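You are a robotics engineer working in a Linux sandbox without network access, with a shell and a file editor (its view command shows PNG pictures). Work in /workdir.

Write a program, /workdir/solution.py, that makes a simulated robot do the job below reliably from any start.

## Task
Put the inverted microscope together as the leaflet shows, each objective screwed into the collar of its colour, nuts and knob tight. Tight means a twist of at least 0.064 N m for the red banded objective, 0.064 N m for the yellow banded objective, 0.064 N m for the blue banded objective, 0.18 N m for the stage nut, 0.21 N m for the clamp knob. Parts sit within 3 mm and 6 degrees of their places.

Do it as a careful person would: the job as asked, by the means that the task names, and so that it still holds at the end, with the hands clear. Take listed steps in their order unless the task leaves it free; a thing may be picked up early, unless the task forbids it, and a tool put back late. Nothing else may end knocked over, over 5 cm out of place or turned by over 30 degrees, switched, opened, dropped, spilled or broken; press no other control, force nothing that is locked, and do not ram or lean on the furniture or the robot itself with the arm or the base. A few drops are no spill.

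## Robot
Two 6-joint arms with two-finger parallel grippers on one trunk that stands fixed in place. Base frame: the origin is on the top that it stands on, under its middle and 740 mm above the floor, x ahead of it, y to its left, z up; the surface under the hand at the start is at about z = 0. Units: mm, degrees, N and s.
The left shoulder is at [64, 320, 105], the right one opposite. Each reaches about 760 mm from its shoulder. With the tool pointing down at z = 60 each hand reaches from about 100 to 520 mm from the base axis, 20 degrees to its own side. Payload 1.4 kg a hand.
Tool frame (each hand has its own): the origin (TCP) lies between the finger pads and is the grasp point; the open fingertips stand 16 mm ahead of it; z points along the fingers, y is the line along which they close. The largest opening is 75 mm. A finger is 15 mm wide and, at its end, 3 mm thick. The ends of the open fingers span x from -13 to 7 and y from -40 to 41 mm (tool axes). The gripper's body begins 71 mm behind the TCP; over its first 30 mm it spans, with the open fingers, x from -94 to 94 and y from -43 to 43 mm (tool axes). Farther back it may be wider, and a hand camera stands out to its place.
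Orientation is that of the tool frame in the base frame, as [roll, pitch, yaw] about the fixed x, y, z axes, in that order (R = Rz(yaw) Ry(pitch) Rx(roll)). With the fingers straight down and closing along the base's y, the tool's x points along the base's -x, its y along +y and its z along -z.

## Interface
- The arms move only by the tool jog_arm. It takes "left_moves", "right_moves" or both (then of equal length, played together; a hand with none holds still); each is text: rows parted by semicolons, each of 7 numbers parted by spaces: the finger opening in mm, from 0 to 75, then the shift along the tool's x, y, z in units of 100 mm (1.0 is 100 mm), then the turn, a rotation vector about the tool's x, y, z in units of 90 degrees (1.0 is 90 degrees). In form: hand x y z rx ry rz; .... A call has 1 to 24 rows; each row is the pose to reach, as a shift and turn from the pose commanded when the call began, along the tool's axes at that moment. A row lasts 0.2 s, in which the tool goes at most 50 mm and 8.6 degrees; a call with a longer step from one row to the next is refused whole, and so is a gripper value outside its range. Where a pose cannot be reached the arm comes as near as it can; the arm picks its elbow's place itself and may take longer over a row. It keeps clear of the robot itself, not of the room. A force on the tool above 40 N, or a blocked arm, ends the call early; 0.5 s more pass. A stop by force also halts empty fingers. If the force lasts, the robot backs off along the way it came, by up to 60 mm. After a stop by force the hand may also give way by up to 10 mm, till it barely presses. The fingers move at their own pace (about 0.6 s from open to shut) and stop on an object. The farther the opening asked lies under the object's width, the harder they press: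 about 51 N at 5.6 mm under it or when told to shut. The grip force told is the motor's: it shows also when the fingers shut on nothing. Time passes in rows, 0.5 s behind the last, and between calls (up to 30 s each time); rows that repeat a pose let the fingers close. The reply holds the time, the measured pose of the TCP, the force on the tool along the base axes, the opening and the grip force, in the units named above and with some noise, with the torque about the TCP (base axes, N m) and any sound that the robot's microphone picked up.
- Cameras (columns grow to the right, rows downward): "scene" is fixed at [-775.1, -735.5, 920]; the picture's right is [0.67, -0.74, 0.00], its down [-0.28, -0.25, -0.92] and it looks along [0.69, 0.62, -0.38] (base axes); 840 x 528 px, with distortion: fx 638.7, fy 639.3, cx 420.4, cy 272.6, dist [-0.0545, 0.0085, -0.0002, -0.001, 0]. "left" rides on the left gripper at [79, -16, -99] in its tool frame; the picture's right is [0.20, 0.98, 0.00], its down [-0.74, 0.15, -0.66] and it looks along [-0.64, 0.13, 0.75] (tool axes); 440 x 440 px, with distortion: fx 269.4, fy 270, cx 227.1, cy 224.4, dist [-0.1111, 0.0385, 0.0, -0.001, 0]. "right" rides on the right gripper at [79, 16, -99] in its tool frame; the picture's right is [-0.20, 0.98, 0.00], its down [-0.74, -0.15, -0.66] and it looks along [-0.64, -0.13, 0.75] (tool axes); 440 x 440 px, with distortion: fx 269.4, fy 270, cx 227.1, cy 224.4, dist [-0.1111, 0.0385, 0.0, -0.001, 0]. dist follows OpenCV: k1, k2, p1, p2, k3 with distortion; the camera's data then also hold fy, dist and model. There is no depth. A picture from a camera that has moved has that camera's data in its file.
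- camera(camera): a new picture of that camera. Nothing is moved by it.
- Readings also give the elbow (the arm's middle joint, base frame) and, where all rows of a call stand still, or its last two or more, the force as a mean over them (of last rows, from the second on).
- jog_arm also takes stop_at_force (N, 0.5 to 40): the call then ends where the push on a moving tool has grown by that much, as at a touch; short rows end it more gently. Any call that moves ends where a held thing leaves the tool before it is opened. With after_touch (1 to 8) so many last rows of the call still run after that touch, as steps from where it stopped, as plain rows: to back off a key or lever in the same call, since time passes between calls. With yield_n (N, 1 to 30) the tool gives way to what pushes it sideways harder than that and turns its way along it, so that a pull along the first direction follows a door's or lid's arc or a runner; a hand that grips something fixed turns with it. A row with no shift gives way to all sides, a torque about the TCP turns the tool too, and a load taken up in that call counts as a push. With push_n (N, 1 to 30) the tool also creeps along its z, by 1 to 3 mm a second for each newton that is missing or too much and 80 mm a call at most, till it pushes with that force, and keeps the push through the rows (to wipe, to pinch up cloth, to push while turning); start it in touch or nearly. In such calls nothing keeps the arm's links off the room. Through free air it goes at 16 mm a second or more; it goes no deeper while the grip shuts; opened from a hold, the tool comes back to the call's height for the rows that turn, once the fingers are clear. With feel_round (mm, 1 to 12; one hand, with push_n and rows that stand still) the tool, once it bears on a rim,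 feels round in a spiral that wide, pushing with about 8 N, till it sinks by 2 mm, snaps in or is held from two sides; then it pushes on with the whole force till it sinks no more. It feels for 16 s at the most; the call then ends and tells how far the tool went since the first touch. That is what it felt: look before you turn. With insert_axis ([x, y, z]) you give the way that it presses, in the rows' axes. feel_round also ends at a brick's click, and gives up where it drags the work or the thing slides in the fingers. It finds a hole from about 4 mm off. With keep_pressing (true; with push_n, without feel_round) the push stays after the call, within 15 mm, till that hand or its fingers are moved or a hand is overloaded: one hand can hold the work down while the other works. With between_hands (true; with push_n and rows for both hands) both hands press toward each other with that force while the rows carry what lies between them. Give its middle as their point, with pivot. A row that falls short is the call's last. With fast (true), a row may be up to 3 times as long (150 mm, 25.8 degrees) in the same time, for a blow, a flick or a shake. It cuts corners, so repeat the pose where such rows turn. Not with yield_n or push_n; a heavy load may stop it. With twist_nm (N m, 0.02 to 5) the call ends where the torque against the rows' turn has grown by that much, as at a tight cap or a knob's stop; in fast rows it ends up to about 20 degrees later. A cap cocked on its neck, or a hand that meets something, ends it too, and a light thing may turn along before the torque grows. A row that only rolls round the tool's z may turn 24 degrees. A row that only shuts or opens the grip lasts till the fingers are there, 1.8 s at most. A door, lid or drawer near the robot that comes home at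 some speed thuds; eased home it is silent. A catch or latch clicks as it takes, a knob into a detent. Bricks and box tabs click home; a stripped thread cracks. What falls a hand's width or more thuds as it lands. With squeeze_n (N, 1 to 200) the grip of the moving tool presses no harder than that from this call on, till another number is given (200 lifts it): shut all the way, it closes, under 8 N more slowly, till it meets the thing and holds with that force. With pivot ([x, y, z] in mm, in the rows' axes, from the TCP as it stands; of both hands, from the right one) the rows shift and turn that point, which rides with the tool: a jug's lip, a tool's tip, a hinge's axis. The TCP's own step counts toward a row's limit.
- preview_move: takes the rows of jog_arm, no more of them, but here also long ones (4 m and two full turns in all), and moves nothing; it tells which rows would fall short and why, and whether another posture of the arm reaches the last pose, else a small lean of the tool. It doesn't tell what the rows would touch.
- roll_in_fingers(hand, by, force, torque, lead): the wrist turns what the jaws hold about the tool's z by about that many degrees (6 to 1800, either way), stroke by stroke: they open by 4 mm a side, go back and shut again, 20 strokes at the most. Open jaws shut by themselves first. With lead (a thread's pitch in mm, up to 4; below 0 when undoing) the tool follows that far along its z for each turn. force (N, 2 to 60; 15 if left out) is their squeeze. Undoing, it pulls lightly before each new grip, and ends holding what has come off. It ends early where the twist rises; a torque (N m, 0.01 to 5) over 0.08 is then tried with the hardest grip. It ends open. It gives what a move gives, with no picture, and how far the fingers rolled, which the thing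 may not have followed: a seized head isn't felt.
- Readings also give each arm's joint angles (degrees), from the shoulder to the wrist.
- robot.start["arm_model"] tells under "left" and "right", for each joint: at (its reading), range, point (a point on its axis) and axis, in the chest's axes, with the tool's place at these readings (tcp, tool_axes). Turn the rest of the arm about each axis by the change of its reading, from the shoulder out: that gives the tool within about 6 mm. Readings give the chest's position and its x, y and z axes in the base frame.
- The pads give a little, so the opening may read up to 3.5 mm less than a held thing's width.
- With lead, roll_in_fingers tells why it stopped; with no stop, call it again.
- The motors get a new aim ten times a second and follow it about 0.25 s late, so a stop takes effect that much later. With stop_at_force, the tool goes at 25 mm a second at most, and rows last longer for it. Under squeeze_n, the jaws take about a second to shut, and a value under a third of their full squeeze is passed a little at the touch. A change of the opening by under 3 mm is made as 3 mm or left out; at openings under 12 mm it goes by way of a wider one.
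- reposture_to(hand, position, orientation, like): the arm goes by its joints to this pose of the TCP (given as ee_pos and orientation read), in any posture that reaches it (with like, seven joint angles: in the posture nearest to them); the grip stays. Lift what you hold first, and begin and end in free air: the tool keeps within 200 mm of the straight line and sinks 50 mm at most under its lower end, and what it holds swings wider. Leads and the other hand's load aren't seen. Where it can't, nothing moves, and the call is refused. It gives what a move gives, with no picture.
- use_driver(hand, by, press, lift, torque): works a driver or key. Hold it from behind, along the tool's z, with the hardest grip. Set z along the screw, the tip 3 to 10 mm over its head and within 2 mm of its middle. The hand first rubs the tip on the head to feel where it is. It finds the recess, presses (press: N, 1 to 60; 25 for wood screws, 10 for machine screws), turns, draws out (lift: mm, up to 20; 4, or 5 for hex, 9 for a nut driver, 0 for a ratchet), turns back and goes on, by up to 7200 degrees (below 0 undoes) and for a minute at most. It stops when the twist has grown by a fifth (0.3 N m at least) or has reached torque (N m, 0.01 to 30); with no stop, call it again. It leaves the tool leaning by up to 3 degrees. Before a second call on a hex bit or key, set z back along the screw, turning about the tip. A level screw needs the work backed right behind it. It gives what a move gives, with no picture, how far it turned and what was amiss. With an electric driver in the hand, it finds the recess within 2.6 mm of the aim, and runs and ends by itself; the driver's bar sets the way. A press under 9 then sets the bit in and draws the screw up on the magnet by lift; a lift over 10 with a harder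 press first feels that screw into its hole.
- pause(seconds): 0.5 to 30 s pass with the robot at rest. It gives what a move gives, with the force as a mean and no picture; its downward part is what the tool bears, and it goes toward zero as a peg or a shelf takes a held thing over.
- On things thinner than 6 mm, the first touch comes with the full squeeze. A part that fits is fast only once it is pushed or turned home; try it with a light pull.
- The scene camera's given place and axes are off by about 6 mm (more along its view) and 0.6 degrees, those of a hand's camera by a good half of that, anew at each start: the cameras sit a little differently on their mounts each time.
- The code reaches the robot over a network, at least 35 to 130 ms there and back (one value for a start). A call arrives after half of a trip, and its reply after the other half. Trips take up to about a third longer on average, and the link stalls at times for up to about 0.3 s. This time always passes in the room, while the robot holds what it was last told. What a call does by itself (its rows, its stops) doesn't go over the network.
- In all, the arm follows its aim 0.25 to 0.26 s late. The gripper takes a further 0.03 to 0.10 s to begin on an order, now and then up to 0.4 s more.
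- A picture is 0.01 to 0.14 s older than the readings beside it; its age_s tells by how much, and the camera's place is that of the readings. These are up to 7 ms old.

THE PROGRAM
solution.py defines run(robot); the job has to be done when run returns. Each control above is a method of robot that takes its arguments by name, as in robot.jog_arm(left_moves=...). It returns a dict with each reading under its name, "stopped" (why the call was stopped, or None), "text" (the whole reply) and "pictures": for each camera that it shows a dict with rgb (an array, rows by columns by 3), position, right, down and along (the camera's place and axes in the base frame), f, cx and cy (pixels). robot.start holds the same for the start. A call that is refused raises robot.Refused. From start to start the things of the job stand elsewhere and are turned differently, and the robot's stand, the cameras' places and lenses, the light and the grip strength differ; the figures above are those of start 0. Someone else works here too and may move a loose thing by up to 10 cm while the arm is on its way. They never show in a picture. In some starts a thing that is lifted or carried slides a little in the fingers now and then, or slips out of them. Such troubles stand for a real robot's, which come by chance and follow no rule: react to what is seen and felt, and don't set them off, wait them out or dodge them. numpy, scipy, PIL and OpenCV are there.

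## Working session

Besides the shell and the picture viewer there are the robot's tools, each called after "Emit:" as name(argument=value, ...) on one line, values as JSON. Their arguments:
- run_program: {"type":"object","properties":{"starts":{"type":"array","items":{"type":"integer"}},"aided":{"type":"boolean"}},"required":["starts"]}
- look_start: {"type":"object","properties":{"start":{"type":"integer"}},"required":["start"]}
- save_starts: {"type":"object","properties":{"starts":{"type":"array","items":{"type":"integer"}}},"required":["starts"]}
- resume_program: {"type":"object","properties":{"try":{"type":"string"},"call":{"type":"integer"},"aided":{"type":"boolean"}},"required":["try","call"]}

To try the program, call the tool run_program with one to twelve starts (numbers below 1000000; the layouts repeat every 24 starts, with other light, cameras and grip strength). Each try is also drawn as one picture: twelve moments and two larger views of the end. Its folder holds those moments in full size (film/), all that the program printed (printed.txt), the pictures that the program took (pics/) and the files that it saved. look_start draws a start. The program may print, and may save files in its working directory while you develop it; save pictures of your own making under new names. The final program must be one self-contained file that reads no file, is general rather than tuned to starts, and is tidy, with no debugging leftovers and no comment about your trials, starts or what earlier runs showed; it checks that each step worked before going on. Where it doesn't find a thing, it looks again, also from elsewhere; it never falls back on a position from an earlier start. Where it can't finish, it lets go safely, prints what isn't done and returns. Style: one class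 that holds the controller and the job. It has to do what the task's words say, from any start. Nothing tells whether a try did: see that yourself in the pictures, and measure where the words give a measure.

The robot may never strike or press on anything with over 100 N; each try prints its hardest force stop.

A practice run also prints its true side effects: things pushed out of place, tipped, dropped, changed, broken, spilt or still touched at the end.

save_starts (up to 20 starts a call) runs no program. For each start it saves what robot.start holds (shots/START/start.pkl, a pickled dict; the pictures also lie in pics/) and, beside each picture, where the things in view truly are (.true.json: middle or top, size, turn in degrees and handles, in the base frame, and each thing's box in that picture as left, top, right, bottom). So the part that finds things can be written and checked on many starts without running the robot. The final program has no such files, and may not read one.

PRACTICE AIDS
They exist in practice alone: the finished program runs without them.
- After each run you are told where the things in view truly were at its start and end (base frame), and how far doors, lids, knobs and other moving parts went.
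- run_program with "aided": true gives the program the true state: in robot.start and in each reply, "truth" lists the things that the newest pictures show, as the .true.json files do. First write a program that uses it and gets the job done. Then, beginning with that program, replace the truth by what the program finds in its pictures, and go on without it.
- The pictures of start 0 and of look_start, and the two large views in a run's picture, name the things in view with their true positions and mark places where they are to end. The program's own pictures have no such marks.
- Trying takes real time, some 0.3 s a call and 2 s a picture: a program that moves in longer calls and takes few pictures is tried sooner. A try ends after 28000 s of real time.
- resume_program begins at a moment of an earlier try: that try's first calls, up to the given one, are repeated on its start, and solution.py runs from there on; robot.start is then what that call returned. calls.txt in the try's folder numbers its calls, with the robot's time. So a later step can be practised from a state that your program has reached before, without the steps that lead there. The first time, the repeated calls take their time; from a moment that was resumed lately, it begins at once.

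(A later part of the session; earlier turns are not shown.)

Emit:
run_program(starts=[24,25,26,27,30,31,32,33,34,36,38,28])

```text
start 24: the program ran to its end; ended at 1684 s after 810 calls; force stops 0; side effects: none; picture: runs/040_start24/film.png
truly, at the start (base frame, mm): microscope stand middle [330.0, 290.0, 66.0], turned -82.0 degrees; nosepiece middle [195.0, 531.0, 13.0], turned -90.0 degrees; stage plate middle [195.0, 22.0, 5.0], turned -100.0 degrees; dish ring middle [379.0, 525.0, 9.0], turned -89.0 degrees; culture dish middle [370.0, -114.0, 7.0], turned -116.0 degrees; lamp pillar middle [320.0, -25.0, 91.0], turned -54.0 degrees; lamp arm middle [468.0, -80.0, 11.0], turned -101.0 degrees; condenser middle [492.0, 531.0, 24.0], turned -72.0 degrees; light filter middle [197.0, -142.0, 7.0], turned -65.0 degrees; lamp housing middle [477.0, 617.0, 25.0], turned -86.0 degrees; eyepiece middle [267.0, 634.0, 27.0], turned -112.0 degrees; eyecup middle [380.0, 619.0, 10.0], turned -108.0 degrees; eyepiece middle [536.0, 681.0, 27.0], turned -124.0 degrees; eyecup middle [424.0, 692.0, 10.0], turned -65.0 degrees; red banded objective middle [107.0, 511.0, 17.0], turned -103.0 degrees; yellow banded objective middle [216.0, 670.0, 20.0], turned -78.0 degrees
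truly, at the end (base frame, mm): microscope stand middle [330.0, 290.0, 66.0], turned -82.0 degrees; nosepiece middle [335.0, 253.0, 65.0], turned -85.0 degrees; stage plate middle [331.0, 281.0, 115.0], turned -82.0 degrees; dish ring middle [331.0, 281.0, 122.0], turned -114.0 degrees; culture dish middle [331.0, 282.0, 132.0], turned -114.0 degrees; lamp pillar middle [346.0, 170.0, 141.0], turned -82.0 degrees; lamp arm middle [338.0, 230.0, 206.0], turned -83.0 degrees; lamp housing middle [332.0, 282.0, 235.0], turned -137.0 degrees; eyepiece middle [281.0, 417.0, 126.0], turned -118.0 degrees; eyecup middle [343.0, 437.0, 150.0], turned -98.0 degrees; eyepiece middle [345.0, 426.0, 126.0], turned -119.0 degrees; eyecup middle [279.0, 429.0, 150.0], turned -61.0 degrees; stage nut middle [384.0, 356.0, 127.0], turned -59.0 degrees; stage nut middle [279.0, 206.0, 127.0], turned -77.0 degrees; clamp knob middle [346.0, 171.0, 225.0], turned 166.0 degrees; tube cap middle [272.0, -679.0, 227.0], turned -22.0 degrees
real time 2420 cpu 203

start 25: the program ran to its end; ended at 1631 s after 799 calls; force stops 0; side effects: none; picture: runs/040_start25/film.png
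truly, at the start (base frame, mm): microscope stand middle [336.0, 305.0, 66.0], turned -79.0 degrees; nosepiece middle [139.0, 532.0, 13.0], turned -116.0 degrees; stage plate middle [223.0, 2.0, 5.0], turned -76.0 degrees; dish ring middle [330.0, 556.0, 9.0], turned -88.0 degrees; culture dish middle [313.0, -176.0, 7.0], turned -77.0 degrees; lamp pillar middle [368.0, -62.0, 91.0], turned -91.0 degrees; lamp arm middle [450.0, -73.0, 11.0], turned -84.0 degrees; condenser middle [445.0, 525.0, 24.0], turned -90.0 degrees; light filter middle [93.0, -78.0, 7.0], turned -92.0 degrees; lamp housing middle [447.0, 596.0, 25.0], turned -104.0 degrees; eyepiece middle [234.0, 592.0, 27.0], turned -98.0 degrees; eyecup middle [303.0, 633.0, 10.0], turned -117.0 degrees; eyepiece middle [535.0, 581.0, 27.0], turned -86.0 degrees; eyecup middle [386.0, 727.0, 10.0], turned -119.0 degrees; red banded objective middle [250.0, 499.0, 17.0], turned -114.0 degrees; yellow banded objective middle [150.0, 633.0, 20.0], turned -118.0 degrees
truly, at the end (base frame, mm): microscope stand middle [335.0, 305.0, 66.0], turned -79.0 degrees; nosepiece middle [342.0, 269.0, 65.0], turned -81.0 degrees; stage plate middle [337.0, 297.0, 115.0], turned -79.0 degrees; dish ring middle [337.0, 297.0, 122.0], turned -135.0 degrees; culture dish middle [337.0, 297.0, 132.0], turned -13.0 degrees; lamp arm middle [347.0, 246.0, 206.0], turned -79.0 degrees; condenser middle [338.0, 297.0, 198.0], turned -101.0 degrees; lamp housing middle [338.0, 297.0, 235.0], turned -140.0 degrees; eyepiece middle [341.0, 441.0, 126.0], turned -94.0 degrees; eyecup middle [303.0, 633.0, 10.0], turned -117.0 degrees; eyepiece middle [483.0, 620.0, 15.0], turned -125.0 degrees; eyecup middle [386.0, 727.0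, 10.0], turned -119.0 degrees; blue banded objective middle [321.0, 251.0, 83.0], turned -167.0 degrees; stage nut middle [289.0, 218.0, 127.0], turned -87.0 degrees; stage nut middle [385.0, 375.0, 127.0], turned -87.0 degrees; tube cap middle [311.0, -675.0, 227.0], turned 25.0 degrees
real time 2273 cpu 203

start 26: the program ran to its end; ended at 1867 s after 858 calls; force stops 0; side effects: none; picture: runs/040_start26/film.png
truly, at the start (base frame, mm): microscope stand middle [308.0, 295.0, 66.0], turned -74.0 degrees; nosepiece middle [220.0, 548.0, 13.0], turned -81.0 degrees; stage plate middle [211.0, 1.0, 5.0], turned -75.0 degrees; culture dish middle [205.0, -155.0, 7.0], turned -83.0 degrees; lamp pillar middle [380.0, -172.0, 91.0], turned -114.0 degrees; lamp arm middle [457.0, -85.0, 11.0], turned -100.0 degrees; condenser middle [442.0, 538.0, 24.0], turned -110.0 degrees; light filter middle [341.0, -39.0, 7.0], turned -109.0 degrees; lamp housing middle [494.0, 618.0, 25.0], turned -119.0 degrees; eyepiece middle [322.0, 606.0, 27.0], turned -129.0 degrees; eyepiece middle [461.0, 693.0, 27.0], turned -99.0 degrees; eyecup middle [349.0, 680.0, 10.0], turned -115.0 degrees; red banded objective middle [273.0, 658.0, 17.0], turned -84.0 degrees; yellow banded objective middle [270.0, 699.0, 20.0], turned -100.0 degrees; blue banded objective middle [136.0, 570.0, 23.0], turned -57.0 degrees; stage nut middle [335.0, 33.0, 7.0], turned -87.0 degrees
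truly, at the end (base frame, mm): microscope stand middle [308.0, 295.0, 66.0], turned -74.0 degrees; nosepiece middle [318.0, 260.0, 65.0], turned -77.0 degrees; stage plate middle [311.0, 286.0, 115.0], turned -74.0 degrees; dish ring middle [312.0, 287.0, 122.0], turned 152.0 degrees; culture dish middle [311.0, 286.0, 132.0], turned -6.0 degrees; lamp pillar middle [341.0, 179.0, 141.0], turned 106.0 degrees; lamp arm middle [325.0, 237.0, 206.0], turned -75.0 degrees; condenser middle [311.0, 287.0, 198.0], turned -128.0 degrees; lamp housing middle [312.0, 287.0, 235.0], turned -141.0 degrees; eyepiece middle [241.0, 414.0, 126.0], turned -115.0 degrees; eyecup middle [300.0, 443.0, 150.0], turned -71.0 degrees; eyepiece middle [303.0, 431.0, 126.0], turned -80.0 degrees; eyecup middle [238.0, 425.0, 150.0], turned -95.0 degrees; blue banded objective middle [298.0, 240.0, 83.0], turned -130.0 degrees; stage nut middle [352.0, 368.0, 127.0], turned -39.0 degrees; stage nut middle [269.0, 205.0, 127.0], turned -95.0 degrees
real time 2603 cpu 291

start 27: the program ran to its end; ended at 1764 s after 871 calls; force stops 0; side effects: none; picture: runs/040_start27/film.png
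truly, at the start (base frame, mm): microscope stand middle [297.0, 296.0, 66.0], turned -102.0 degrees; nosepiece middle [207.0, 545.0, 13.0], turned -90.0 degrees; stage plate middle [220.0, 2.0, 5.0], turned -105.0 degrees; dish ring middle [309.0, 535.0, 9.0], turned -111.0 degrees; culture dish middle [368.0, -53.0, 7.0], turned -124.0 degrees; lamp pillar middle [372.0, -163.0, 91.0], turned -103.0 degrees; lamp arm middle [483.0, -75.0, 11.0], turned -86.0 degrees; condenser middle [433.0, 518.0, 24.0], turned -104.0 degrees; light filter middle [158.0, -154.0, 7.0], turned -95.0 degrees; lamp housing middle [540.0, 592.0, 25.0], turned -94.0 degrees; eyepiece middle [267.0, 644.0, 27.0], turned -66.0 degrees; eyecup middle [425.0, 614.0, 10.0], turned -72.0 degrees; eyecup middle [359.0, 709.0, 10.0], turned -79.0 degrees; red banded objective middle [153.0, 624.0, 17.0], turned -130.0 degrees; yellow banded objective middle [254.0, 699.0, 20.0], turned -95.0 degrees; blue banded objective middle [93.0, 653.0, 23.0], turned -51.0 degrees
truly, at the end (base frame, mm): microscope stand middle [297.0, 296.0, 66.0], turned -102.0 degrees; nosepiece middle [289.0, 261.0, 65.0], turned -104.0 degrees; stage plate middle [296.0, 289.0, 115.0], turned -102.0 degrees; dish ring middle [296.0, 289.0, 122.0], turned -136.0 degrees; culture dish middle [295.0, 289.0, 132.0], turned -72.0 degrees; lamp pillar middle [272.0, 178.0, 141.0], turned -102.0 degrees; lamp arm middle [284.0, 237.0, 206.0], turned -102.0 degrees; lamp housing middle [296.0, 289.0, 235.0], turned -120.0 degrees; eyepiece middle [293.0, 433.0, 126.0], turned -79.0 degrees; eyecup middle [358.0, 431.0, 150.0], turned -55.0 degrees; eyepiece middle [356.0, 420.0, 126.0], turned -87.0 degrees; eyecup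 middle [296.0, 444.0, 150.0], turned -89.0 degrees; stage nut middle [370.0, 341.0, 127.0], turned -65.0 degrees; stage nut middle [220.0, 235.0, 127.0], turned -152.0 degrees; clamp knob middle [272.0, 179.0, 225.0], turned 149.0 degrees; tube cap middle [311.0, -675.0, 227.0], turned 25.0 degrees
real time 2494 cpu 213

start 30: the program ran to its end; ended at 2406 s after 1169 calls; force stops 0; side effects: none; picture: runs/040_start30/film.png
truly, at the start (base frame, mm): microscope stand middle [251.0, 290.0, 66.0], turned -94.0 degrees; nosepiece middle [171.0, 545.0, 13.0], turned -94.0 degrees; stage plate middle [185.0, 8.0, 5.0], turned -101.0 degrees; dish ring middle [356.0, 545.0, 9.0], turned -77.0 degrees; culture dish middle [279.0, -126.0, 7.0], turned -107.0 degrees; lamp pillar middle [347.0, -177.0, 91.0], turned -94.0 degrees; lamp arm middle [440.0, -57.0, 11.0], turned -126.0 degrees; condenser middle [405.0, 453.0, 24.0], turned -84.0 degrees; light filter middle [220.0, -157.0, 7.0], turned -64.0 degrees; lamp housing middle [512.0, 549.0, 25.0], turned -115.0 degrees; eyecup middle [389.0, 629.0, 10.0], turned -55.0 degrees; eyepiece middle [346.0, 756.0, 27.0], turned -126.0 degrees; eyecup middle [266.0, 720.0, 10.0], turned -96.0 degrees; yellow banded objective middle [235.0, 664.0, 20.0], turned -85.0 degrees; blue banded objective middle [91.0, 608.0, 23.0], turned -114.0 degrees; stage nut middle [382.0, 192.0, 7.0], turned -93.0 degrees
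truly, at the end (base frame, mm): microscope stand middle [251.0, 290.0, 66.0], turned -94.0 degrees; nosepiece middle [248.0, 254.0, 65.0], turned -96.0 degrees; stage plate middle [250.0, 281.0, 115.0], turned -94.0 degrees; dish ring middle [250.0, 281.0, 122.0], turned -110.0 degrees; culture dish middle [249.0, 281.0, 132.0], turned -50.0 degrees; lamp pillar middle [242.0, 170.0, 141.0], turned -94.0 degrees; lamp arm middle [246.0, 230.0, 206.0], turned -94.0 degrees; condenser middle [250.0, 282.0, 198.0], turned -64.0 degrees; lamp housing middle [251.0, 283.0, 235.0], turned -150.0 degrees; eyepiece middle [229.0, 425.0, 126.0], turned 112.0 degrees; eyecup middle [293.0, 432.0, 150.0], turned -51.0 degrees; eyepiece middle [292.0, 420.0, 126.0], turned -148.0 degrees; eyecup middle [229.0, 437.0, 150.0], turned -100.0 degrees; blue banded objective middle [222.0, 242.0, 83.0], turned 79.0 degrees; stage nut middle [183.0, 219.0, 127.0], turned 174.0 degrees; clamp knob middle [242.0, 170.0, 225.0], turned 160.0 degrees
real time 3065 cpu 306

start 31: the program ran to its end; ended at 1494 s after 590 calls; force stops 0; side effects: none; picture: runs/040_start31/film.png
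truly, at the start (base frame, mm): microscope stand middle [252.0, 293.0, 66.0], turned -83.0 degrees; nosepiece middle [233.0, 533.0, 13.0], turned -69.0 degrees; stage plate middle [229.0, 3.0, 5.0], turned -90.0 degrees; dish ring middle [366.0, 531.0, 9.0], turned -75.0 degrees; culture dish middle [291.0, -140.0, 7.0], turned -119.0 degrees; lamp pillar middle [385.0, -33.0, 91.0], turned -81.0 degrees; lamp arm middle [470.0, -64.0, 11.0], turned -99.0 degrees; condenser middle [422.0, 436.0, 24.0], turned -73.0 degrees; light filter middle [160.0, -150.0, 7.0], turned -78.0 degrees; lamp housing middle [482.0, 572.0, 25.0], turned -97.0 degrees; eyepiece middle [260.0, 627.0, 27.0], turned -89.0 degrees; eyecup middle [319.0, 645.0, 10.0], turned -74.0 degrees; eyepiece middle [556.0, 631.0, 27.0], turned -98.0 degrees; eyecup middle [317.0, 713.0, 10.0], turned -75.0 degrees; red banded objective middle [144.0, 502.0, 17.0], turned -92.0 degrees; yellow banded objective middle [141.0, 566.0, 20.0], turned -58.0 degrees
truly, at the end (base frame, mm): microscope stand middle [252.0, 293.0, 66.0], turned -83.0 degrees; nosepiece middle [256.0, 257.0, 65.0], turned -83.0 degrees; stage plate middle [229.0, 3.0, 5.0], turned -90.0 degrees; dish ring middle [366.0, 531.0, 9.0], turned -75.0 degrees; culture dish middle [291.0, -140.0, 7.0], turned -119.0 degrees; lamp pillar middle [385.0, -33.0, 91.0], turned -81.0 degrees; lamp arm middle [470.0, -64.0, 11.0], turned -99.0 degrees; condenser middle [422.0, 436.0, 24.0], turned -73.0 degrees; light filter middle [160.0, -150.0, 7.0], turned -78.0 degrees; eyepiece middle [260.0, 627.0, 27.0], turned -89.0 degrees; eyecup middle [319.0, 645.0, 10.0], turned -74.0 degrees; eyecup middle [317.0, 713.0, 10.0], turned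 -75.0 degrees; red banded objective middle [168.0, 475.0, 11.0], turned -138.0 degrees; yellow banded objective middle [116.0, 535.0, 20.0], turned -18.0 degrees; blue banded objective middle [130.0, 628.0, 23.0], turned -110.0 degrees; stage nut middle [400.0, 107.0, 7.0], turned -75.0 degrees
real time 2335 cpu 714

start 32: the program ran to its end; ended at 1753 s after 862 calls; force stops 0; side effects: none; picture: runs/040_start32/film.png
truly, at the start (base frame, mm): microscope stand middle [297.0, 300.0, 66.0], turned -113.0 degrees; nosepiece middle [202.0, 541.0, 13.0], turned -91.0 degrees; stage plate middle [222.0, -8.0, 5.0], turned -97.0 degrees; dish ring middle [366.0, 530.0, 9.0], turned -89.0 degrees; culture dish middle [332.0, -176.0, 7.0], turned -72.0 degrees; lamp pillar middle [342.0, -39.0, 91.0], turned -83.0 degrees; lamp arm middle [422.0, -104.0, 11.0], turned -100.0 degrees; condenser middle [509.0, 469.0, 24.0], turned -77.0 degrees; light filter middle [160.0, -156.0, 7.0], turned -66.0 degrees; lamp housing middle [509.0, 579.0, 25.0], turned -122.0 degrees; eyepiece middle [288.0, 580.0, 27.0], turned -54.0 degrees; eyecup middle [375.0, 631.0, 10.0], turned -91.0 degrees; eyepiece middle [512.0, 699.0, 27.0], turned -77.0 degrees; eyecup middle [382.0, 692.0, 10.0], turned -86.0 degrees; red banded objective middle [222.0, 616.0, 17.0], turned -65.0 degrees; yellow banded objective middle [223.0, 679.0, 20.0], turned -52.0 degrees
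truly, at the end (base frame, mm): microscope stand middle [297.0, 300.0, 66.0], turned -113.0 degrees; nosepiece middle [283.0, 266.0, 65.0], turned -115.0 degrees; stage plate middle [294.0, 292.0, 115.0], turned -113.0 degrees; dish ring middle [294.0, 293.0, 122.0], turned -97.0 degrees; culture dish middle [295.0, 293.0, 132.0], turned -20.0 degrees; lamp pillar middle [251.0, 189.0, 141.0], turned -113.0 degrees; lamp arm middle [274.0, 244.0, 206.0], turned -113.0 degrees; lamp housing middle [296.0, 293.0, 235.0], turned -166.0 degrees; eyepiece middle [319.0, 435.0, 126.0], turned -53.0 degrees; eyecup middle [383.0, 421.0, 150.0], turned -109.0 degrees; eyepiece middle [378.0, 410.0, 126.0], turned -100.0 degrees; eyecup middle [323.0, 446.0, 150.0], turned -87.0 degrees; blue banded objective middle [255.0, 264.0, 83.0], turned -145.0 degrees; stage nut middle [377.0, 330.0, 127.0], turned -97.0 degrees; stage nut middle [211.0, 254.0, 127.0], turned -86.0 degrees; clamp knob middle [251.0, 189.0, 225.0], turned -163.0 degrees
real time 2527 cpu 210

start 33: the program ran to its end; ended at 1841 s after 818 calls; force stops 0; side effects: none; picture: runs/040_start33/film.png
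truly, at the start (base frame, mm): microscope stand middle [265.0, 272.0, 66.0], turned -95.0 degrees; nosepiece middle [212.0, 536.0, 13.0], turned -74.0 degrees; stage plate middle [287.0, -4.0, 5.0], turned -95.0 degrees; dish ring middle [369.0, 525.0, 9.0], turned -78.0 degrees; culture dish middle [332.0, -128.0, 7.0], turned -69.0 degrees; lamp pillar middle [340.0, -182.0, 91.0], turned -84.0 degrees; lamp arm middle [467.0, -80.0, 11.0], turned -73.0 degrees; condenser middle [449.0, 513.0, 24.0], turned -92.0 degrees; light filter middle [172.0, -84.0, 7.0], turned -91.0 degrees; lamp housing middle [456.0, 584.0, 25.0], turned -109.0 degrees; eyepiece middle [296.0, 640.0, 27.0], turned -101.0 degrees; eyecup middle [384.0, 627.0, 10.0], turned -101.0 degrees; eyepiece middle [547.0, 612.0, 27.0], turned -92.0 degrees; eyecup middle [411.0, 698.0, 10.0], turned -99.0 degrees; red banded objective middle [111.0, 593.0, 17.0], turned -58.0 degrees; yellow banded objective middle [246.0, 686.0, 20.0], turned -127.0 degrees
truly, at the end (base frame, mm): microscope stand middle [265.0, 272.0, 66.0], turned -95.0 degrees; nosepiece middle [262.0, 236.0, 65.0], turned -97.0 degrees; stage plate middle [264.0, 263.0, 115.0], turned -95.0 degrees; dish ring middle [369.0, 525.0, 9.0], turned -78.0 degrees; culture dish middle [332.0, -128.0, 7.0], turned -69.0 degrees; lamp pillar middle [340.0, -182.0, 91.0], turned -84.0 degrees; lamp arm middle [467.0, -80.0, 11.0], turned -73.0 degrees; condenser middle [449.0, 513.0, 24.0], turned -92.0 degrees; lamp housing middle [456.0, 584.0, 25.0], turned -109.0 degrees; eyepiece middle [296.0, 640.0, 27.0], turned -101.0 degrees; eyecup middle [384.0, 627.0, 10.0], turned -101.0 degrees; eyepiece middle [547.0, 612.0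, 27.0], turned -92.0 degrees; eyecup middle [411.0, 698.0, 10.0], turned -99.0 degrees; blue banded objective middle [236.0, 225.0, 83.0], turned -145.0 degrees; stage nut middle [332.0, 326.0, 127.0], turned -134.0 degrees; stage nut middle [205.0, 183.0, 57.0], turned -101.0 degrees
real time 2326 cpu 412

start 34: the program ran to its end; ended at 1895 s after 885 calls; force stops 0; side effects: none; picture: runs/040_start34/film.png
truly, at the start (base frame, mm): microscope stand middle [328.0, 309.0, 66.0], turned -81.0 degrees; nosepiece middle [254.0, 547.0, 13.0], turned -96.0 degrees; stage plate middle [174.0, 12.0, 5.0], turned -87.0 degrees; dish ring middle [350.0, 552.0, 9.0], turned -97.0 degrees; culture dish middle [395.0, -49.0, 7.0], turned -67.0 degrees; lamp pillar middle [313.0, -35.0, 91.0], turned -92.0 degrees; lamp arm middle [565.0, -34.0, 11.0], turned -119.0 degrees; condenser middle [435.0, 533.0, 24.0], turned -92.0 degrees; light filter middle [203.0, -105.0, 7.0], turned -88.0 degrees; lamp housing middle [505.0, 564.0, 25.0], turned -106.0 degrees; eyepiece middle [245.0, 659.0, 27.0], turned -109.0 degrees; eyecup middle [407.0, 627.0, 10.0], turned -89.0 degrees; eyepiece middle [471.0, 652.0, 27.0], turned -55.0 degrees; eyecup middle [291.0, 716.0, 10.0], turned -99.0 degrees; red banded objective middle [113.0, 524.0, 17.0], turned -67.0 degrees; yellow banded objective middle [177.0, 678.0, 20.0], turned -61.0 degrees
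truly, at the end (base frame, mm): microscope stand middle [328.0, 309.0, 66.0], turned -81.0 degrees; stage plate middle [329.0, 302.0, 115.0], turned -81.0 degrees; dish ring middle [330.0, 301.0, 122.0], turned -136.0 degrees; culture dish middle [330.0, 302.0, 132.0], turned 20.0 degrees; lamp pillar middle [348.0, 190.0, 141.0], turned -81.0 degrees; lamp arm middle [338.0, 250.0, 206.0], turned -81.0 degrees; lamp housing middle [331.0, 301.0, 235.0], turned -136.0 degrees; eyepiece middle [275.0, 435.0, 126.0], turned -37.0 degrees; eyecup middle [337.0, 457.0, 150.0], turned -83.0 degrees; eyepiece middle [339.0, 446.0, 126.0], turned -49.0 degrees; eyecup middle [274.0, 447.0, 150.0], turned -111.0 degrees; stage nut middle [380.0, 377.0, 127.0], turned -67.0 degrees; clamp knob middle [348.0, 191.0, 225.0], turned 175.0 degrees; tube cap middle [311.0, -675.0, 227.0], turned 25.0 degrees; tube cap middle [272.0, -679.0, 227.0], turned -22.0 degrees; tube cap middle [232.0, -684.0, 227.0], turned -6.0 degrees
real time 2761 cpu 258

start 36: the program ran to its end; ended at 4014 s after 746 calls; force stops 0; side effects: none; picture: runs/040_start36/film.png
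truly, at the start (base frame, mm): microscope stand middle [282.0, 298.0, 66.0], turned -81.0 degrees; nosepiece middle [258.0, 532.0, 13.0], turned -89.0 degrees; stage plate middle [235.0, 22.0, 5.0], turned -102.0 degrees; dish ring middle [358.0, 506.0, 9.0], turned -86.0 degrees; culture dish middle [350.0, -174.0, 7.0], turned -92.0 degrees; lamp pillar middle [372.0, -61.0, 91.0], turned -75.0 degrees; lamp arm middle [442.0, -53.0, 11.0], turned -92.0 degrees; condenser middle [434.0, 474.0, 24.0], turned -95.0 degrees; light filter middle [172.0, -172.0, 7.0], turned -78.0 degrees; lamp housing middle [488.0, 575.0, 25.0], turned -75.0 degrees; eyepiece middle [322.0, 626.0, 27.0], turned -82.0 degrees; eyecup middle [411.0, 577.0, 10.0], turned -81.0 degrees; eyepiece middle [498.0, 703.0, 27.0], turned -86.0 degrees; eyecup middle [419.0, 732.0, 10.0], turned -96.0 degrees; red banded objective middle [227.0, 614.0, 17.0], turned -94.0 degrees; yellow banded objective middle [225.0, 670.0, 20.0], turned -84.0 degrees
truly, at the end (base frame, mm): microscope stand middle [282.0, 298.0, 66.0], turned -81.0 degrees; nosepiece middle [258.0, 532.0, 13.0], turned -89.0 degrees; stage plate middle [235.0, 22.0, 5.0], turned -102.0 degrees; dish ring middle [358.0, 506.0, 9.0], turned -86.0 degrees; lamp pillar middle [372.0, -61.0, 91.0], turned -75.0 degrees; lamp arm middle [442.0, -53.0, 11.0], turned -92.0 degrees; condenser middle [434.0, 474.0, 24.0], turned -95.0 degrees; light filter middle [172.0, -172.0, 7.0], turned -78.0 degrees; lamp housing middle [488.0, 575.0, 25.0], turned -75.0 degrees; eyepiece middle [322.0, 626.0, 27.0], turned -82.0 degrees; eyecup middle [411.0, 577.0, 10.0], turned -81.0 degrees; eyepiece middle [498.0, 703.0, 27.0],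 turned -86.0 degrees; eyecup middle [419.0, 732.0, 10.0], turned -96.0 degrees; red banded objective middle [227.0, 614.0, 17.0], turned -94.0 degrees; yellow banded objective middle [225.0, 670.0, 20.0], turned -84.0 degrees; blue banded objective middle [94.0, 619.0, 23.0], turned -72.0 degrees
real time 5895 cpu 3007

start 38: the program ran to its end; ended at 1708 s after 818 calls; force stops 0; side effects: none; picture: runs/040_start38/film.png
truly, at the start (base frame, mm): microscope stand middle [307.0, 280.0, 66.0], turned -88.0 degrees; nosepiece middle [139.0, 410.0, 13.0], turned -76.0 degrees; stage plate middle [289.0, 24.0, 5.0], turned -93.0 degrees; dish ring middle [333.0, 530.0, 9.0], turned -117.0 degrees; culture dish middle [271.0, -177.0, 7.0], turned -108.0 degrees; lamp pillar middle [342.0, -154.0, 91.0], turned -69.0 degrees; lamp arm middle [460.0, -93.0, 11.0], turned -105.0 degrees; condenser middle [445.0, 460.0, 24.0], turned -85.0 degrees; light filter middle [178.0, -119.0, 7.0], turned -95.0 degrees; lamp housing middle [541.0, 598.0, 25.0], turned -113.0 degrees; eyepiece middle [434.0, 608.0, 27.0], turned -78.0 degrees; eyecup middle [342.0, 631.0, 10.0], turned -76.0 degrees; eyepiece middle [483.0, 702.0, 27.0], turned -95.0 degrees; eyecup middle [377.0, 724.0, 10.0], turned -95.0 degrees; red banded objective middle [168.0, 593.0, 17.0], turned -52.0 degrees; yellow banded objective middle [199.0, 532.0, 20.0], turned -102.0 degrees
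truly, at the end (base frame, mm): microscope stand middle [307.0, 280.0, 66.0], turned -88.0 degrees; nosepiece middle [308.0, 244.0, 65.0], turned -91.0 degrees; stage plate middle [307.0, 272.0, 115.0], turned -88.0 degrees; dish ring middle [307.0, 272.0, 122.0], turned -160.0 degrees; lamp pillar middle [310.0, 160.0, 141.0], turned -88.0 degrees; lamp arm middle [309.0, 220.0, 206.0], turned -89.0 degrees; condenser middle [308.0, 272.0, 198.0], turned -73.0 degrees; lamp housing middle [308.0, 272.0, 235.0], turned -144.0 degrees; eyepiece middle [335.0, 414.0, 126.0], turned -72.0 degrees; eyecup middle [335.0, 426.0, 150.0], turned -76.0 degrees; eyepiece middle [271.0, 412.0, 126.0], turned -71.0 degrees; eyecup middle [271.0, 424.0, 150.0], turned -90.0 degrees; yellow banded objective middle [332.0, 230.0, 80.0], turned 179.0 degrees; stage nut middle [247.0, 203.0, 127.0], turned -143.0 degrees; clamp knob middle [310.0, 160.0, 225.0], turned 146.0 degrees; tube cap middle [272.0, -679.0, 227.0], turned -22.0 degrees
real time 2365 cpu 194

start 28: the program ran to its end; ended at 1528 s after 691 calls; force stops 0; side effects: none; picture: runs/040_start28/film.png
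truly, at the start (base frame, mm): microscope stand middle [240.0, 286.0, 66.0], turned -91.0 degrees; nosepiece middle [261.0, 547.0, 13.0], turned -90.0 degrees; stage plate middle [274.0, 3.0, 5.0], turned -96.0 degrees; dish ring middle [407.0, 516.0, 9.0], turned -98.0 degrees; culture dish middle [255.0, -149.0, 7.0], turned -75.0 degrees; lamp pillar middle [349.0, -171.0, 91.0], turned -102.0 degrees; lamp arm middle [528.0, -51.0, 11.0], turned -117.0 degrees; condenser middle [376.0, 440.0, 24.0], turned -85.0 degrees; light filter middle [112.0, -85.0, 7.0], turned -91.0 degrees; lamp housing middle [498.0, 554.0, 25.0], turned -80.0 degrees; eyepiece middle [309.0, 628.0, 27.0], turned -93.0 degrees; eyecup middle [388.0, 628.0, 10.0], turned -92.0 degrees; eyepiece middle [568.0, 615.0, 27.0], turned -100.0 degrees; eyecup middle [476.0, 649.0, 10.0], turned -61.0 degrees; red banded objective middle [263.0, 629.0, 17.0], turned -82.0 degrees; yellow banded objective middle [161.0, 550.0, 20.0], turned -102.0 degrees
truly, at the end (base frame, mm): microscope stand middle [240.0, 286.0, 66.0], turned -91.0 degrees; nosepiece middle [240.0, 249.0, 65.0], turned -93.0 degrees; stage plate middle [241.0, 277.0, 115.0], turned -91.0 degrees; dish ring middle [407.0, 516.0, 9.0], turned -98.0 degrees; culture dish middle [255.0, -149.0, 7.0], turned -75.0 degrees; condenser middle [376.0, 440.0, 24.0], turned -85.0 degrees; light filter middle [112.0, -85.0, 7.0], turned -91.0 degrees; lamp housing middle [498.0, 554.0, 25.0], turned -80.0 degrees; eyepiece middle [309.0, 628.0, 27.0], turned -93.0 degrees; eyecup middle [388.0, 628.0, 10.0], turned -92.0 degrees; eyepiece middle [568.0, 615.0, 27.0], turned -100.0 degrees; eyecup middle [476.0, 649.0, 10.0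], turned -61.0 degrees; yellow banded objective middle [263.0, 234.0, 80.0], turned -176.0 degrees; blue banded objective middle [215.0, 236.0, 83.0], turned -170.0 degrees; stage nut middle [304.0, 343.0, 127.0], turned -68.0 degrees; stage nut middle [177.0, 211.0, 133.0], turned -141.0 degrees
real time 1878 cpu 269
```

```bash
cd /workdir; for s in 24 25 26 27 28 30 31 32 33 34 36 38; do echo "== $s"; grep -E "CK TROUBLE|Not done|put together|forget|CK.*(relayed|tipped)" runs/040_start$s/log.txt | cut -c1-130 | head -24; done
```

```text
== 24
[23 67s] forget dish ring
The microscope is put together.
== 25
[216 478s] forget stage plate
[216 478s] CK TROUBLE a part slipped out of the fingers
[515 1095s] CK lamp arm relayed
[743 1536s] forget eyepiece
[743 1536s] CK TROUBLE a part slipped out of the fingers
[774 1588s] CK TROUBLE there is no grip for the eyepiece on its side
[777 1594s] CK TROUBLE there is no grip for the eyepiece on its side
[780 1600s] CK TROUBLE there is no grip for the eyepiece on its side
[783 1605s] CK TROUBLE there is no grip for the eyepiece on its side
[786 1610s] CK TROUBLE there is no grip for the eyepiece on its side
[789 1614s] CK TROUBLE there is no grip for the eyepiece on its side
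[792 1619s] CK TROUBLE there is no grip for the eyepiece on its side
[795 1623s] CK TROUBLE there is no grip for the eyepiece on its side
Not done: eyepiece 2, eyecup 1, eyecup 2.
== 26
[20 56s] forget clamp knob
[434 990s] forget lamp pillar
[434 990s] CK TROUBLE the lamp pillar is not where it was
[459 1066s] forget lamp pillar on its edge
[459 1066s] forget lamp pillar on its side
[459 1066s] CK TROUBLE the lamp pillar on its side is not where it was
[478 1132s] forget lamp pillar on its side
[478 1132s] forget lamp pillar on its side
[478 1132s] CK TROUBLE the lamp pillar on its side is not where it was
[512 1220s] CK lamp pillar tipped
[529 1256s] CK lamp pillar relayed
The microscope is put together.
== 27
[26 65s] forget culture dish
[457 989s] forget lamp pillar
[457 989s] CK TROUBLE the lamp pillar is not where it was
[527 1138s] CK lamp arm relayed
The microscope is put together.
== 28
[15 38s] forget clamp knob
[31 81s] forget clamp knob
[327 738s] forget stage nut
[327 738s] CK TROUBLE the stage nut is not where it was
[363 806s] forget stage nut
[363 806s] CK TROUBLE the stage nut is not where it was
[424 960s] CK TROUBLE the stage nut 2 cannot be found
[478 1092s] CK TROUBLE the stage nut 2 cannot be found
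[531 1212s] CK TROUBLE the stage nut 2 cannot be found
[583 1315s] CK TROUBLE the stage nut 2 cannot be found
[636 1416s] CK TROUBLE the stage nut 2 cannot be found
[688 1520s] CK TROUBLE the stage nut 2 cannot be found
Not done: stage nut 2, dish ring, culture dish, lamp pillar, lamp arm, clamp knob, condenser, light filter, lamp housing, eyepiece
== 30
[19 59s] forget lamp arm
[21 64s] forget light filter
[45 124s] forget eyepiece
[69 170s] forget red objective
[69 170s] CK TROUBLE a part slipped out of the fingers
[95 222s] CK red objective on its side relayed
[116 262s] CK red objective tipped
[237 536s] forget blue objective
[237 536s] CK TROUBLE a part slipped out of the fingers
[262 584s] CK blue objective on its side relayed
[281 620s] CK blue objective tipped
[438 972s] forget stage nut
[967 2005s] forget eyepiece
[1031 2150s] CK eyepiece tipped
[1038 2164s] forget eyepiece
[1038 2164s] CK TROUBLE a part slipped out of the fingers
[1063 2213s] CK eyepiece on its side tipped
[1070 2228s] forget eyepiece on its side
[1070 2228s] CK TROUBLE a part slipped out of the fingers
[1096 2285s] CK eyepiece tipped
The microscope is put together.
== 31
[81 192s] forget red objective
[81 192s] CK TROUBLE a part slipped out of the fingers
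[106 249s] CK yellow objective relayed
[124 293s] CK yellow objective relayed
[142 337s] CK yellow objective relayed
[159 380s] CK yellow objective relayed
[159 380s] CK TROUBLE there is no grip for the red objective on its side
[179 427s] CK yellow objective relayed
[196 469s] CK yellow objective relayed
[213 512s] CK yellow objective relayed
[230 556s] CK yellow objective relayed
[230 556s] CK TROUBLE there is no grip for the red objective on its side
[251 605s] CK yellow objective relayed
[268 648s] CK yellow objective relayed
[285 697s] CK yellow objective relayed
[302 748s] CK yellow objective relayed
[302 748s] CK TROUBLE there is no grip for the red objective on its side
[322 802s] CK yellow objective relayed
[339 851s] CK yellow objective relayed
[356 900s] CK yellow objective relayed
[373 949s] CK yellow objective relayed
[373 949s] CK TROUBLE there is no grip for the red objective on its side
[393 999s] CK yellow objective relayed
[410 1040s] CK yellow objective relayed
== 32
[25 76s] forget culture dish
[25 76s] forget lamp arm
The microscope is put together.
== 33
[25 66s] forget dish ring
[40 126s] forget dish ring
[44 138s] forget stage nut
[68 203s] forget stand
[82 229s] forget red objective
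[82 229s] CK TROUBLE the red objective is not where it was
[89 240s] forget clamp knob
[91 244s] forget red objective
[91 244s] CK TROUBLE the red objective is not where it was
[98 257s] forget red objective
[119 298s] forget stage nut
[119 298s] forget light filter
[176 429s] forget stage nut
[419 957s] forget stage nut
[419 957s] CK TROUBLE the stage nut 2 has left its seat
[425 975s] forget light filter
[448 1033s] forget lamp housing
[474 1100s] CK TROUBLE the stage nut 2 cannot be found
[528 1219s] forget stand
[534 1238s] CK TROUBLE the stage nut 2 cannot be found
[562 1302s] forget stand
[595 1379s] CK TROUBLE the stage nut 2 cannot be found
[654 1512s] CK TROUBLE the stage nut 2 cannot be found
[708 1617s] CK TROUBLE the stage nut 2 cannot be found
== 34
[728 1560s] forget eyepiece
[728 1560s] CK TROUBLE a part slipped out of the fingers
[758 1622s] CK eyepiece on its side tipped
[780 1696s] CK eyepiece on its side relayed
[798 1731s] CK eyepiece tipped
The microscope is put together.
== 36
[23 59s] forget eyepiece
[23 59s] forget eyecup
[25 67s] forget red objective
[25 67s] forget eyecup
[27 74s] forget red objective
[27 74s] forget yellow objective
[27 74s] forget blue objective
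[27 74s] forget clamp knob
[27 74s] forget eyecup
[32 92s] forget stand
[32 92s] forget stage nut
[32 92s] forget stage nut
[36 109s] forget clamp knob
[36 109s] forget condenser
[38 118s] forget yellow objective
[38 118s] forget eyecup
[40 127s] forget red objective
[40 127s] forget yellow objective
[40 127s] forget eyepiece
[40 127s] forget eyecup
[42 135s] forget red objective
[42 135s] forget yellow objective
[42 135s] forget eyecup
[42 135s] forget eyecup
== 38
[36 106s] forget culture dish
The microscope is put together.
```

```bash
cd /workdir; grep -v travel runs/040_start36/log.txt | cut -c1-190 | head -75
```

```text
[9 11s] look left 0/0 s0 []
[9 11s] FOUND leaflet 0.64 [526.08 301.71 -14.  ] []
[11 17s] look left 0/0 s0 []
[13 23s] look left 0/0 s0 []
[15 27s] look left 0/0 s0 []
[17 32s] look left 0/0 s0 []
[17 32s] FOUND stand 0.83 [301.57 253.81 -83.86] []
[17 32s] FOUND stage plate 0.84 [228.31  -8.47  73.52] []
[17 32s] FOUND lamp pillar 0.81 [ 361.22 -104.86  100.96] []
[17 32s] FOUND stage nut 0.78 [358.81  34.42  -0.  ] []
[17 32s] FOUND stage nut 0.78 [448.75  32.48   0.  ] []
[17 32s] FOUND lamp arm 0.61 [ 425.4  -159.01  -95.54] []
[19 44s] look left 378/410 s73 plate83 nut77 nut78 pillar82 arm82
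[19 44s] FOUND light filter 0.76 [ 159.41 -195.49    0.  ] []
[19 44s] FOUND culture dish 0.56 [ 333.74 -196.26    0.  ] []
[21 52s] look left 22/48 s5 []
[21 52s] FOUND eyepiece 0.61 [332.87 651.11  -0.  ] []
[21 52s] FOUND eyecup 0.6 [334.21 672.36  -0.  ] []
[23 59s] look left 10/15 s0 eyepiece24 eyecup41
[23 59s] forget eyepiece
[23 59s] forget eyecup
[23 59s] FOUND eyecup 0.61 [433.88 622.04  -0.  ] []
[23 59s] FOUND blue objective 0.57 [ 61.72 683.32   0.  ] []
[23 59s] FOUND red objective 0.55 [222.36 668.2    0.  ] []
[25 67s] look left 0/0 s0 red22 eyecup15
[25 67s] forget red objective
[25 67s] forget eyecup
[25 67s] FOUND red objective 0.63 [213.8  639.78  -0.  ] []
[25 67s] FOUND eyecup 0.61 [316.61 770.42  -0.01] []
[25 67s] FOUND yellow objective 0.59 [208.17 709.02  -0.01] []
[25 67s] FOUND clamp knob 0.55 [321.08 667.62  -0.  ] []
[27 74s] look left 53/113 s31 red39 yellow25 blue20 knob39 eyecup31
[27 74s] forget red objective
[27 74s] forget yellow objective
[27 74s] forget blue objective
[27 74s] forget clamp knob
[27 74s] forget eyecup
[29 81s] look left 0/0 s0 []
[29 81s] FOUND clamp knob 0.64 [414.62 726.34  -0.  ] []
[32 92s] look left 62/154 s5 stand31 plate26 nut8 nut10 arm27
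[32 92s] forget stand
[32 92s] forget stage nut
[32 92s] forget stage nut
[32 92s] FOUND stage nut 0.82 [353.16  66.34  -0.01] []
[32 92s] FOUND stage nut 0.8 [441.78  66.66  -0.01] []
[34 102s] look left 31/35 s48 nut60 nut71
[34 102s] FOUND condenser 0.56 [456.12 466.2   -0.  ] []
[36 109s] look left 33/85 s27 knob3 condenser36
[36 109s] forget clamp knob
[36 109s] forget condenser
[36 109s] FOUND eyecup 0.62 [572.58 758.75   0.  ] []
[36 109s] FOUND yellow objective 0.57 [225.7  699.18  -0.  ] []
[36 109s] FOUND eyecup 0.55 [452.57 773.77  -0.01] []
[38 118s] look left 20/55 s2 yellow23 eyecup25 eyecup47
[38 118s] forget yellow objective
[38 118s] forget eyecup
[38 118s] FOUND red objective 0.66 [236.57 637.22  -0.  ] []
[38 118s] FOUND yellow objective 0.64 [234.87 704.05  -0.  ] []
[38 118s] FOUND eyepiece 0.62 [341.77 654.06  -0.01] []
[38 118s] FOUND condenser 0.61 [455.89 481.73   0.01] []
[40 127s] look left 29/67 s1 red29 yellow30 eyepiece15 eyecup24
[40 127s] forget red objective
[40 127s] forget yellow objective
[40 127s] forget eyepiece
[40 127s] forget eyecup
[40 127s] FOUND red objective 0.68 [220.69 639.7    0.03] []
[40 127s] FOUND eyecup 0.61 [558.57 780.59   0.  ] []
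[40 127s] FOUND yellow objective 0.6 [215.57 708.79  -0.  ] []
[40 127s] FOUND eyecup 0.58 [324.03 769.98  -0.  ] []
[42 135s] look left 38/73 s18 red22 yellow22 condenser43 eyecup17 eyecup15
[42 135s] forget red objective
[42 135s] forget yellow objective
[42 135s] forget eyecup
[42 135s] forget eyecup
[42 135s] FOUND eyecup 0.66 [360.18 770.1    0.  ] []
```

```bash
cd /workdir; cat dev/ov.py; cat dev/off.py; ls runs/040_start36/ov | head -20
```

```text
import sys,glob,cv2,numpy as np
# ov.py RUN n1 n2 ... [crop=x0,y0,x1,y1] [cols=2] [s=scale] [raw=1]
a=[x for x in sys.argv[1:] if '=' not in x]; o=dict(x.split('=') for x in sys.argv[1:] if '=' in x)
d=sorted(glob.glob('/workdir/runs/'+(a[0] if a[0]!='L' else '')+'*'))[-1]
c=[int(v) for v in o.get('crop','0,0,880,800').split(',')]; s=float(o.get('s',.8)); cols=int(o.get('cols',2)); ims=[]
for n in a[1:]:
    if n.endswith('r'):
        from off import picfile; f=picfile(d.split('/')[-1],int(n[:-1])); im=cv2.imread(f).astype('float32')
        im=cv2.resize((np.clip(im/np.percentile(im[:250],95)*.85,0,1)**.8*255).astype('uint8'),None,fx=2,fy=2,interpolation=cv2.INTER_CUBIC)[:800][::-1,::-1]
    else: im=cv2.imread(f'{d}/ov/{int(n):04d}.jpg')
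    im=cv2.resize(np.ascontiguousarray(im[c[1]:c[3],c[0]:c[2]]),None,fx=s,fy=s,interpolation=cv2.INTER_AREA if s<1 else cv2.INTER_CUBIC); cv2.putText(im,n,(3,14),0,.5,(0,255,255)); ims.append(im)
while len(ims)%cols: ims.append(0*ims[0])
cv2.imwrite('/workdir/v/a.png',np.vstack([np.hstack(ims[i:i+cols]) for i in range(0,len(ims),cols)]))
import sys,pickle,time,os
import numpy as np
np.set_printoptions(precision=2,suppress=True,linewidth=180)
for f in sorted(os.listdir('/workdir/src')):
    if f[0] in 'abcd' and f.endswith('.py'): SRC=globals().get('SRC','')+open('/workdir/src/'+f).read()
open('/tmp/sol.py','w').write(SRC); sys.path.insert(0,'/tmp')
from sol import *
import sol
def overlay(A,view,scale=2,gain=1.3,extra=(),state=None,box=(0,0,440,400),text=''):
    im=cv2.resize((np.clip(view.image/255*gain,0,1)**.8*255).astype('uint8'),None,fx=scale,fy=scale,interpolation=cv2.INTER_CUBIC)
    st=A.state if state is None else state
    sc=A.scene(view.arm,st)+[(MODELS[k],inverse(A.camera(view.arm,st))@T) for k,T in extra]
    e=trace(view,sc,range(len(sc)),3)
    for u,o in zip((e.pixel+.5)*scale-.5,e.owner): cv2.circle(im,(int(u[0]*16),int(u[1]*16)),12,(255,0,255) if o<len(sc)-len(extra) else (255,255,0),-1,cv2.LINE_AA,4)
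    im=np.ascontiguousarray(im[int(box[1]*scale):int(box[3]*scale),int(box[0]*scale):int(box[2]*scale)][::-1,::-1]); cv2.putText(im,text,(3,14),0,.5,(255,255,0)); return im
def save(name,ims,cols=2):
    h=max(i.shape[0] for i in ims); w=max(i.shape[1] for i in ims); M=np.zeros((h*((len(ims)+cols-1)//cols),w*cols,3),'uint8')
    for k,i in enumerate(ims): M[h*(k//cols):h*(k//cols)+i.shape[0],w*(k%cols):w*(k%cols)+i.shape[1]]=i
    cv2.imwrite(name,M[:,:,::-1])
class Fake:
    def __init__(s,start): s.start=start; s.next=start
    def camera(s,camera): return s.next
import json,glob,copy
def rundir(r): return sorted(glob.glob(f'/workdir/runs/{r}*'))[-1]
import functools
@functools.cache
def replies(r): return pickle.load(open(rundir(r)+'/replies.pkl','rb'))
def picfile(r,n):
    cams=[x[0] for x in replies(r) if x[1]=='camera']; fs=sorted(glob.glob(f'{rundir(r)}/pics/*.png'),key=lambda f:int(f.split('/')[-1].split('_')[0]))
    return fs[len(fs)-len(cams)+cams.index(n)]
def shot(r,n):
    f=picfile(r,n); d=json.load(open(f[:-4]+'.json')); d['rgb']=cv2.imread(f)[:,:,::-1]; return {'pictures':{f.split('_')[-1][:-4]:d}}
def restore(path):
    n,d=pickle.load(open(path,'rb')); A=Assembler.__new__(Assembler); vars(A).update(d); A.robot=Fake(None)
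    for t in A.things: vars(t).setdefault('part',t.kind); vars(t).setdefault('fell',False); vars(t).setdefault('last',None); vars(t).setdefault('proven',t.trust>1)
    return A
def _log(A,*w):
    if VERB[0]: print(*[round(float(x),2) if isinstance(x,(float,np.floating)) else ' '.join(f'{k.split()[-1]}{100*m:.0f}' for k,m in x) if isinstance(x,list) and x and isinstance(x[0],tuple) else x for x in w if not isinstance(x,Record)])
VERB=[1]; Assembler.log=_log
def feed(A,r,n):
    """make the next picture be call n of run r"""
    R={x[0]:x for x in replies(r)}; k=max([k for k in R if k<n and 'left_finger_gap' in R[k][3]],default=None)
    if k: A.note(R[k][3])
    A.robot.next=shot(r,n); return A.arms[R[n][2]['camera']=='right']
def merits(A,view): return ' '.join(f"{t.kind}:{100*view.merit[id(t)]:.0f}" for t in A.known() if id(t) in view.merit)
class Done(Exception): pass
class Replay:
    """gives the recorded replies, whatever is asked; raises Done after call `end`"""
    Refused=KeyError
    def __init__(s,r,n,end): s.r,s.n,s.end=r,n,end; s.R={x[0]:x for x in replies(r)}; s.last=[x[3] for x in replies(r) if x[0]<=n and x[1]!='camera'][-1]
    def jog_arm(s,**k):
        if s.R[s.n+1][1]!='camera': s.n+=1; s.last=s.R[s.n][3]
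        return s.last
    pause=jog_arm
    def camera(s,camera):
        while s.R[s.n+1][1]!='camera': s.jog_arm(); s.A.note(s.last)
        s.n+=1
        if s.n>s.end: raise Done
        return shot(s.r,s.n)
def replay(r,ck,end,go=None):
    A=restore(f'{rundir(r)}/ck/{ck}.pkl'); A.robot=Replay(r,ck,end); A.robot.A=A; look=A.look; A.views=[]
    def l(*a,**k): v=look(*a,**k); A.views.append((A.robot.n,v)); return v
    A.look=l
    try: (go or (lambda A:[A.fit(s) for s in STEPS if s.name not in A.fitted]))(A)
    except Done: pass
    return A
0009.jpg
0011.jpg
0013.jpg
0015.jpg
0017.jpg
0019.jpg
0021.jpg
0023.jpg
0025.jpg
0027.jpg
0029.jpg
0032.jpg
0034.jpg
0036.jpg
0038.jpg
0040.jpg
0042.jpg
0044.jpg
0046.jpg
0048.jpg
```

```bash
cd /workdir; python3 dev/ov.py 040_start36 9 11 13 15 17 19 21 23 25 cols=3 s=.6
```

```text
(no output)
```

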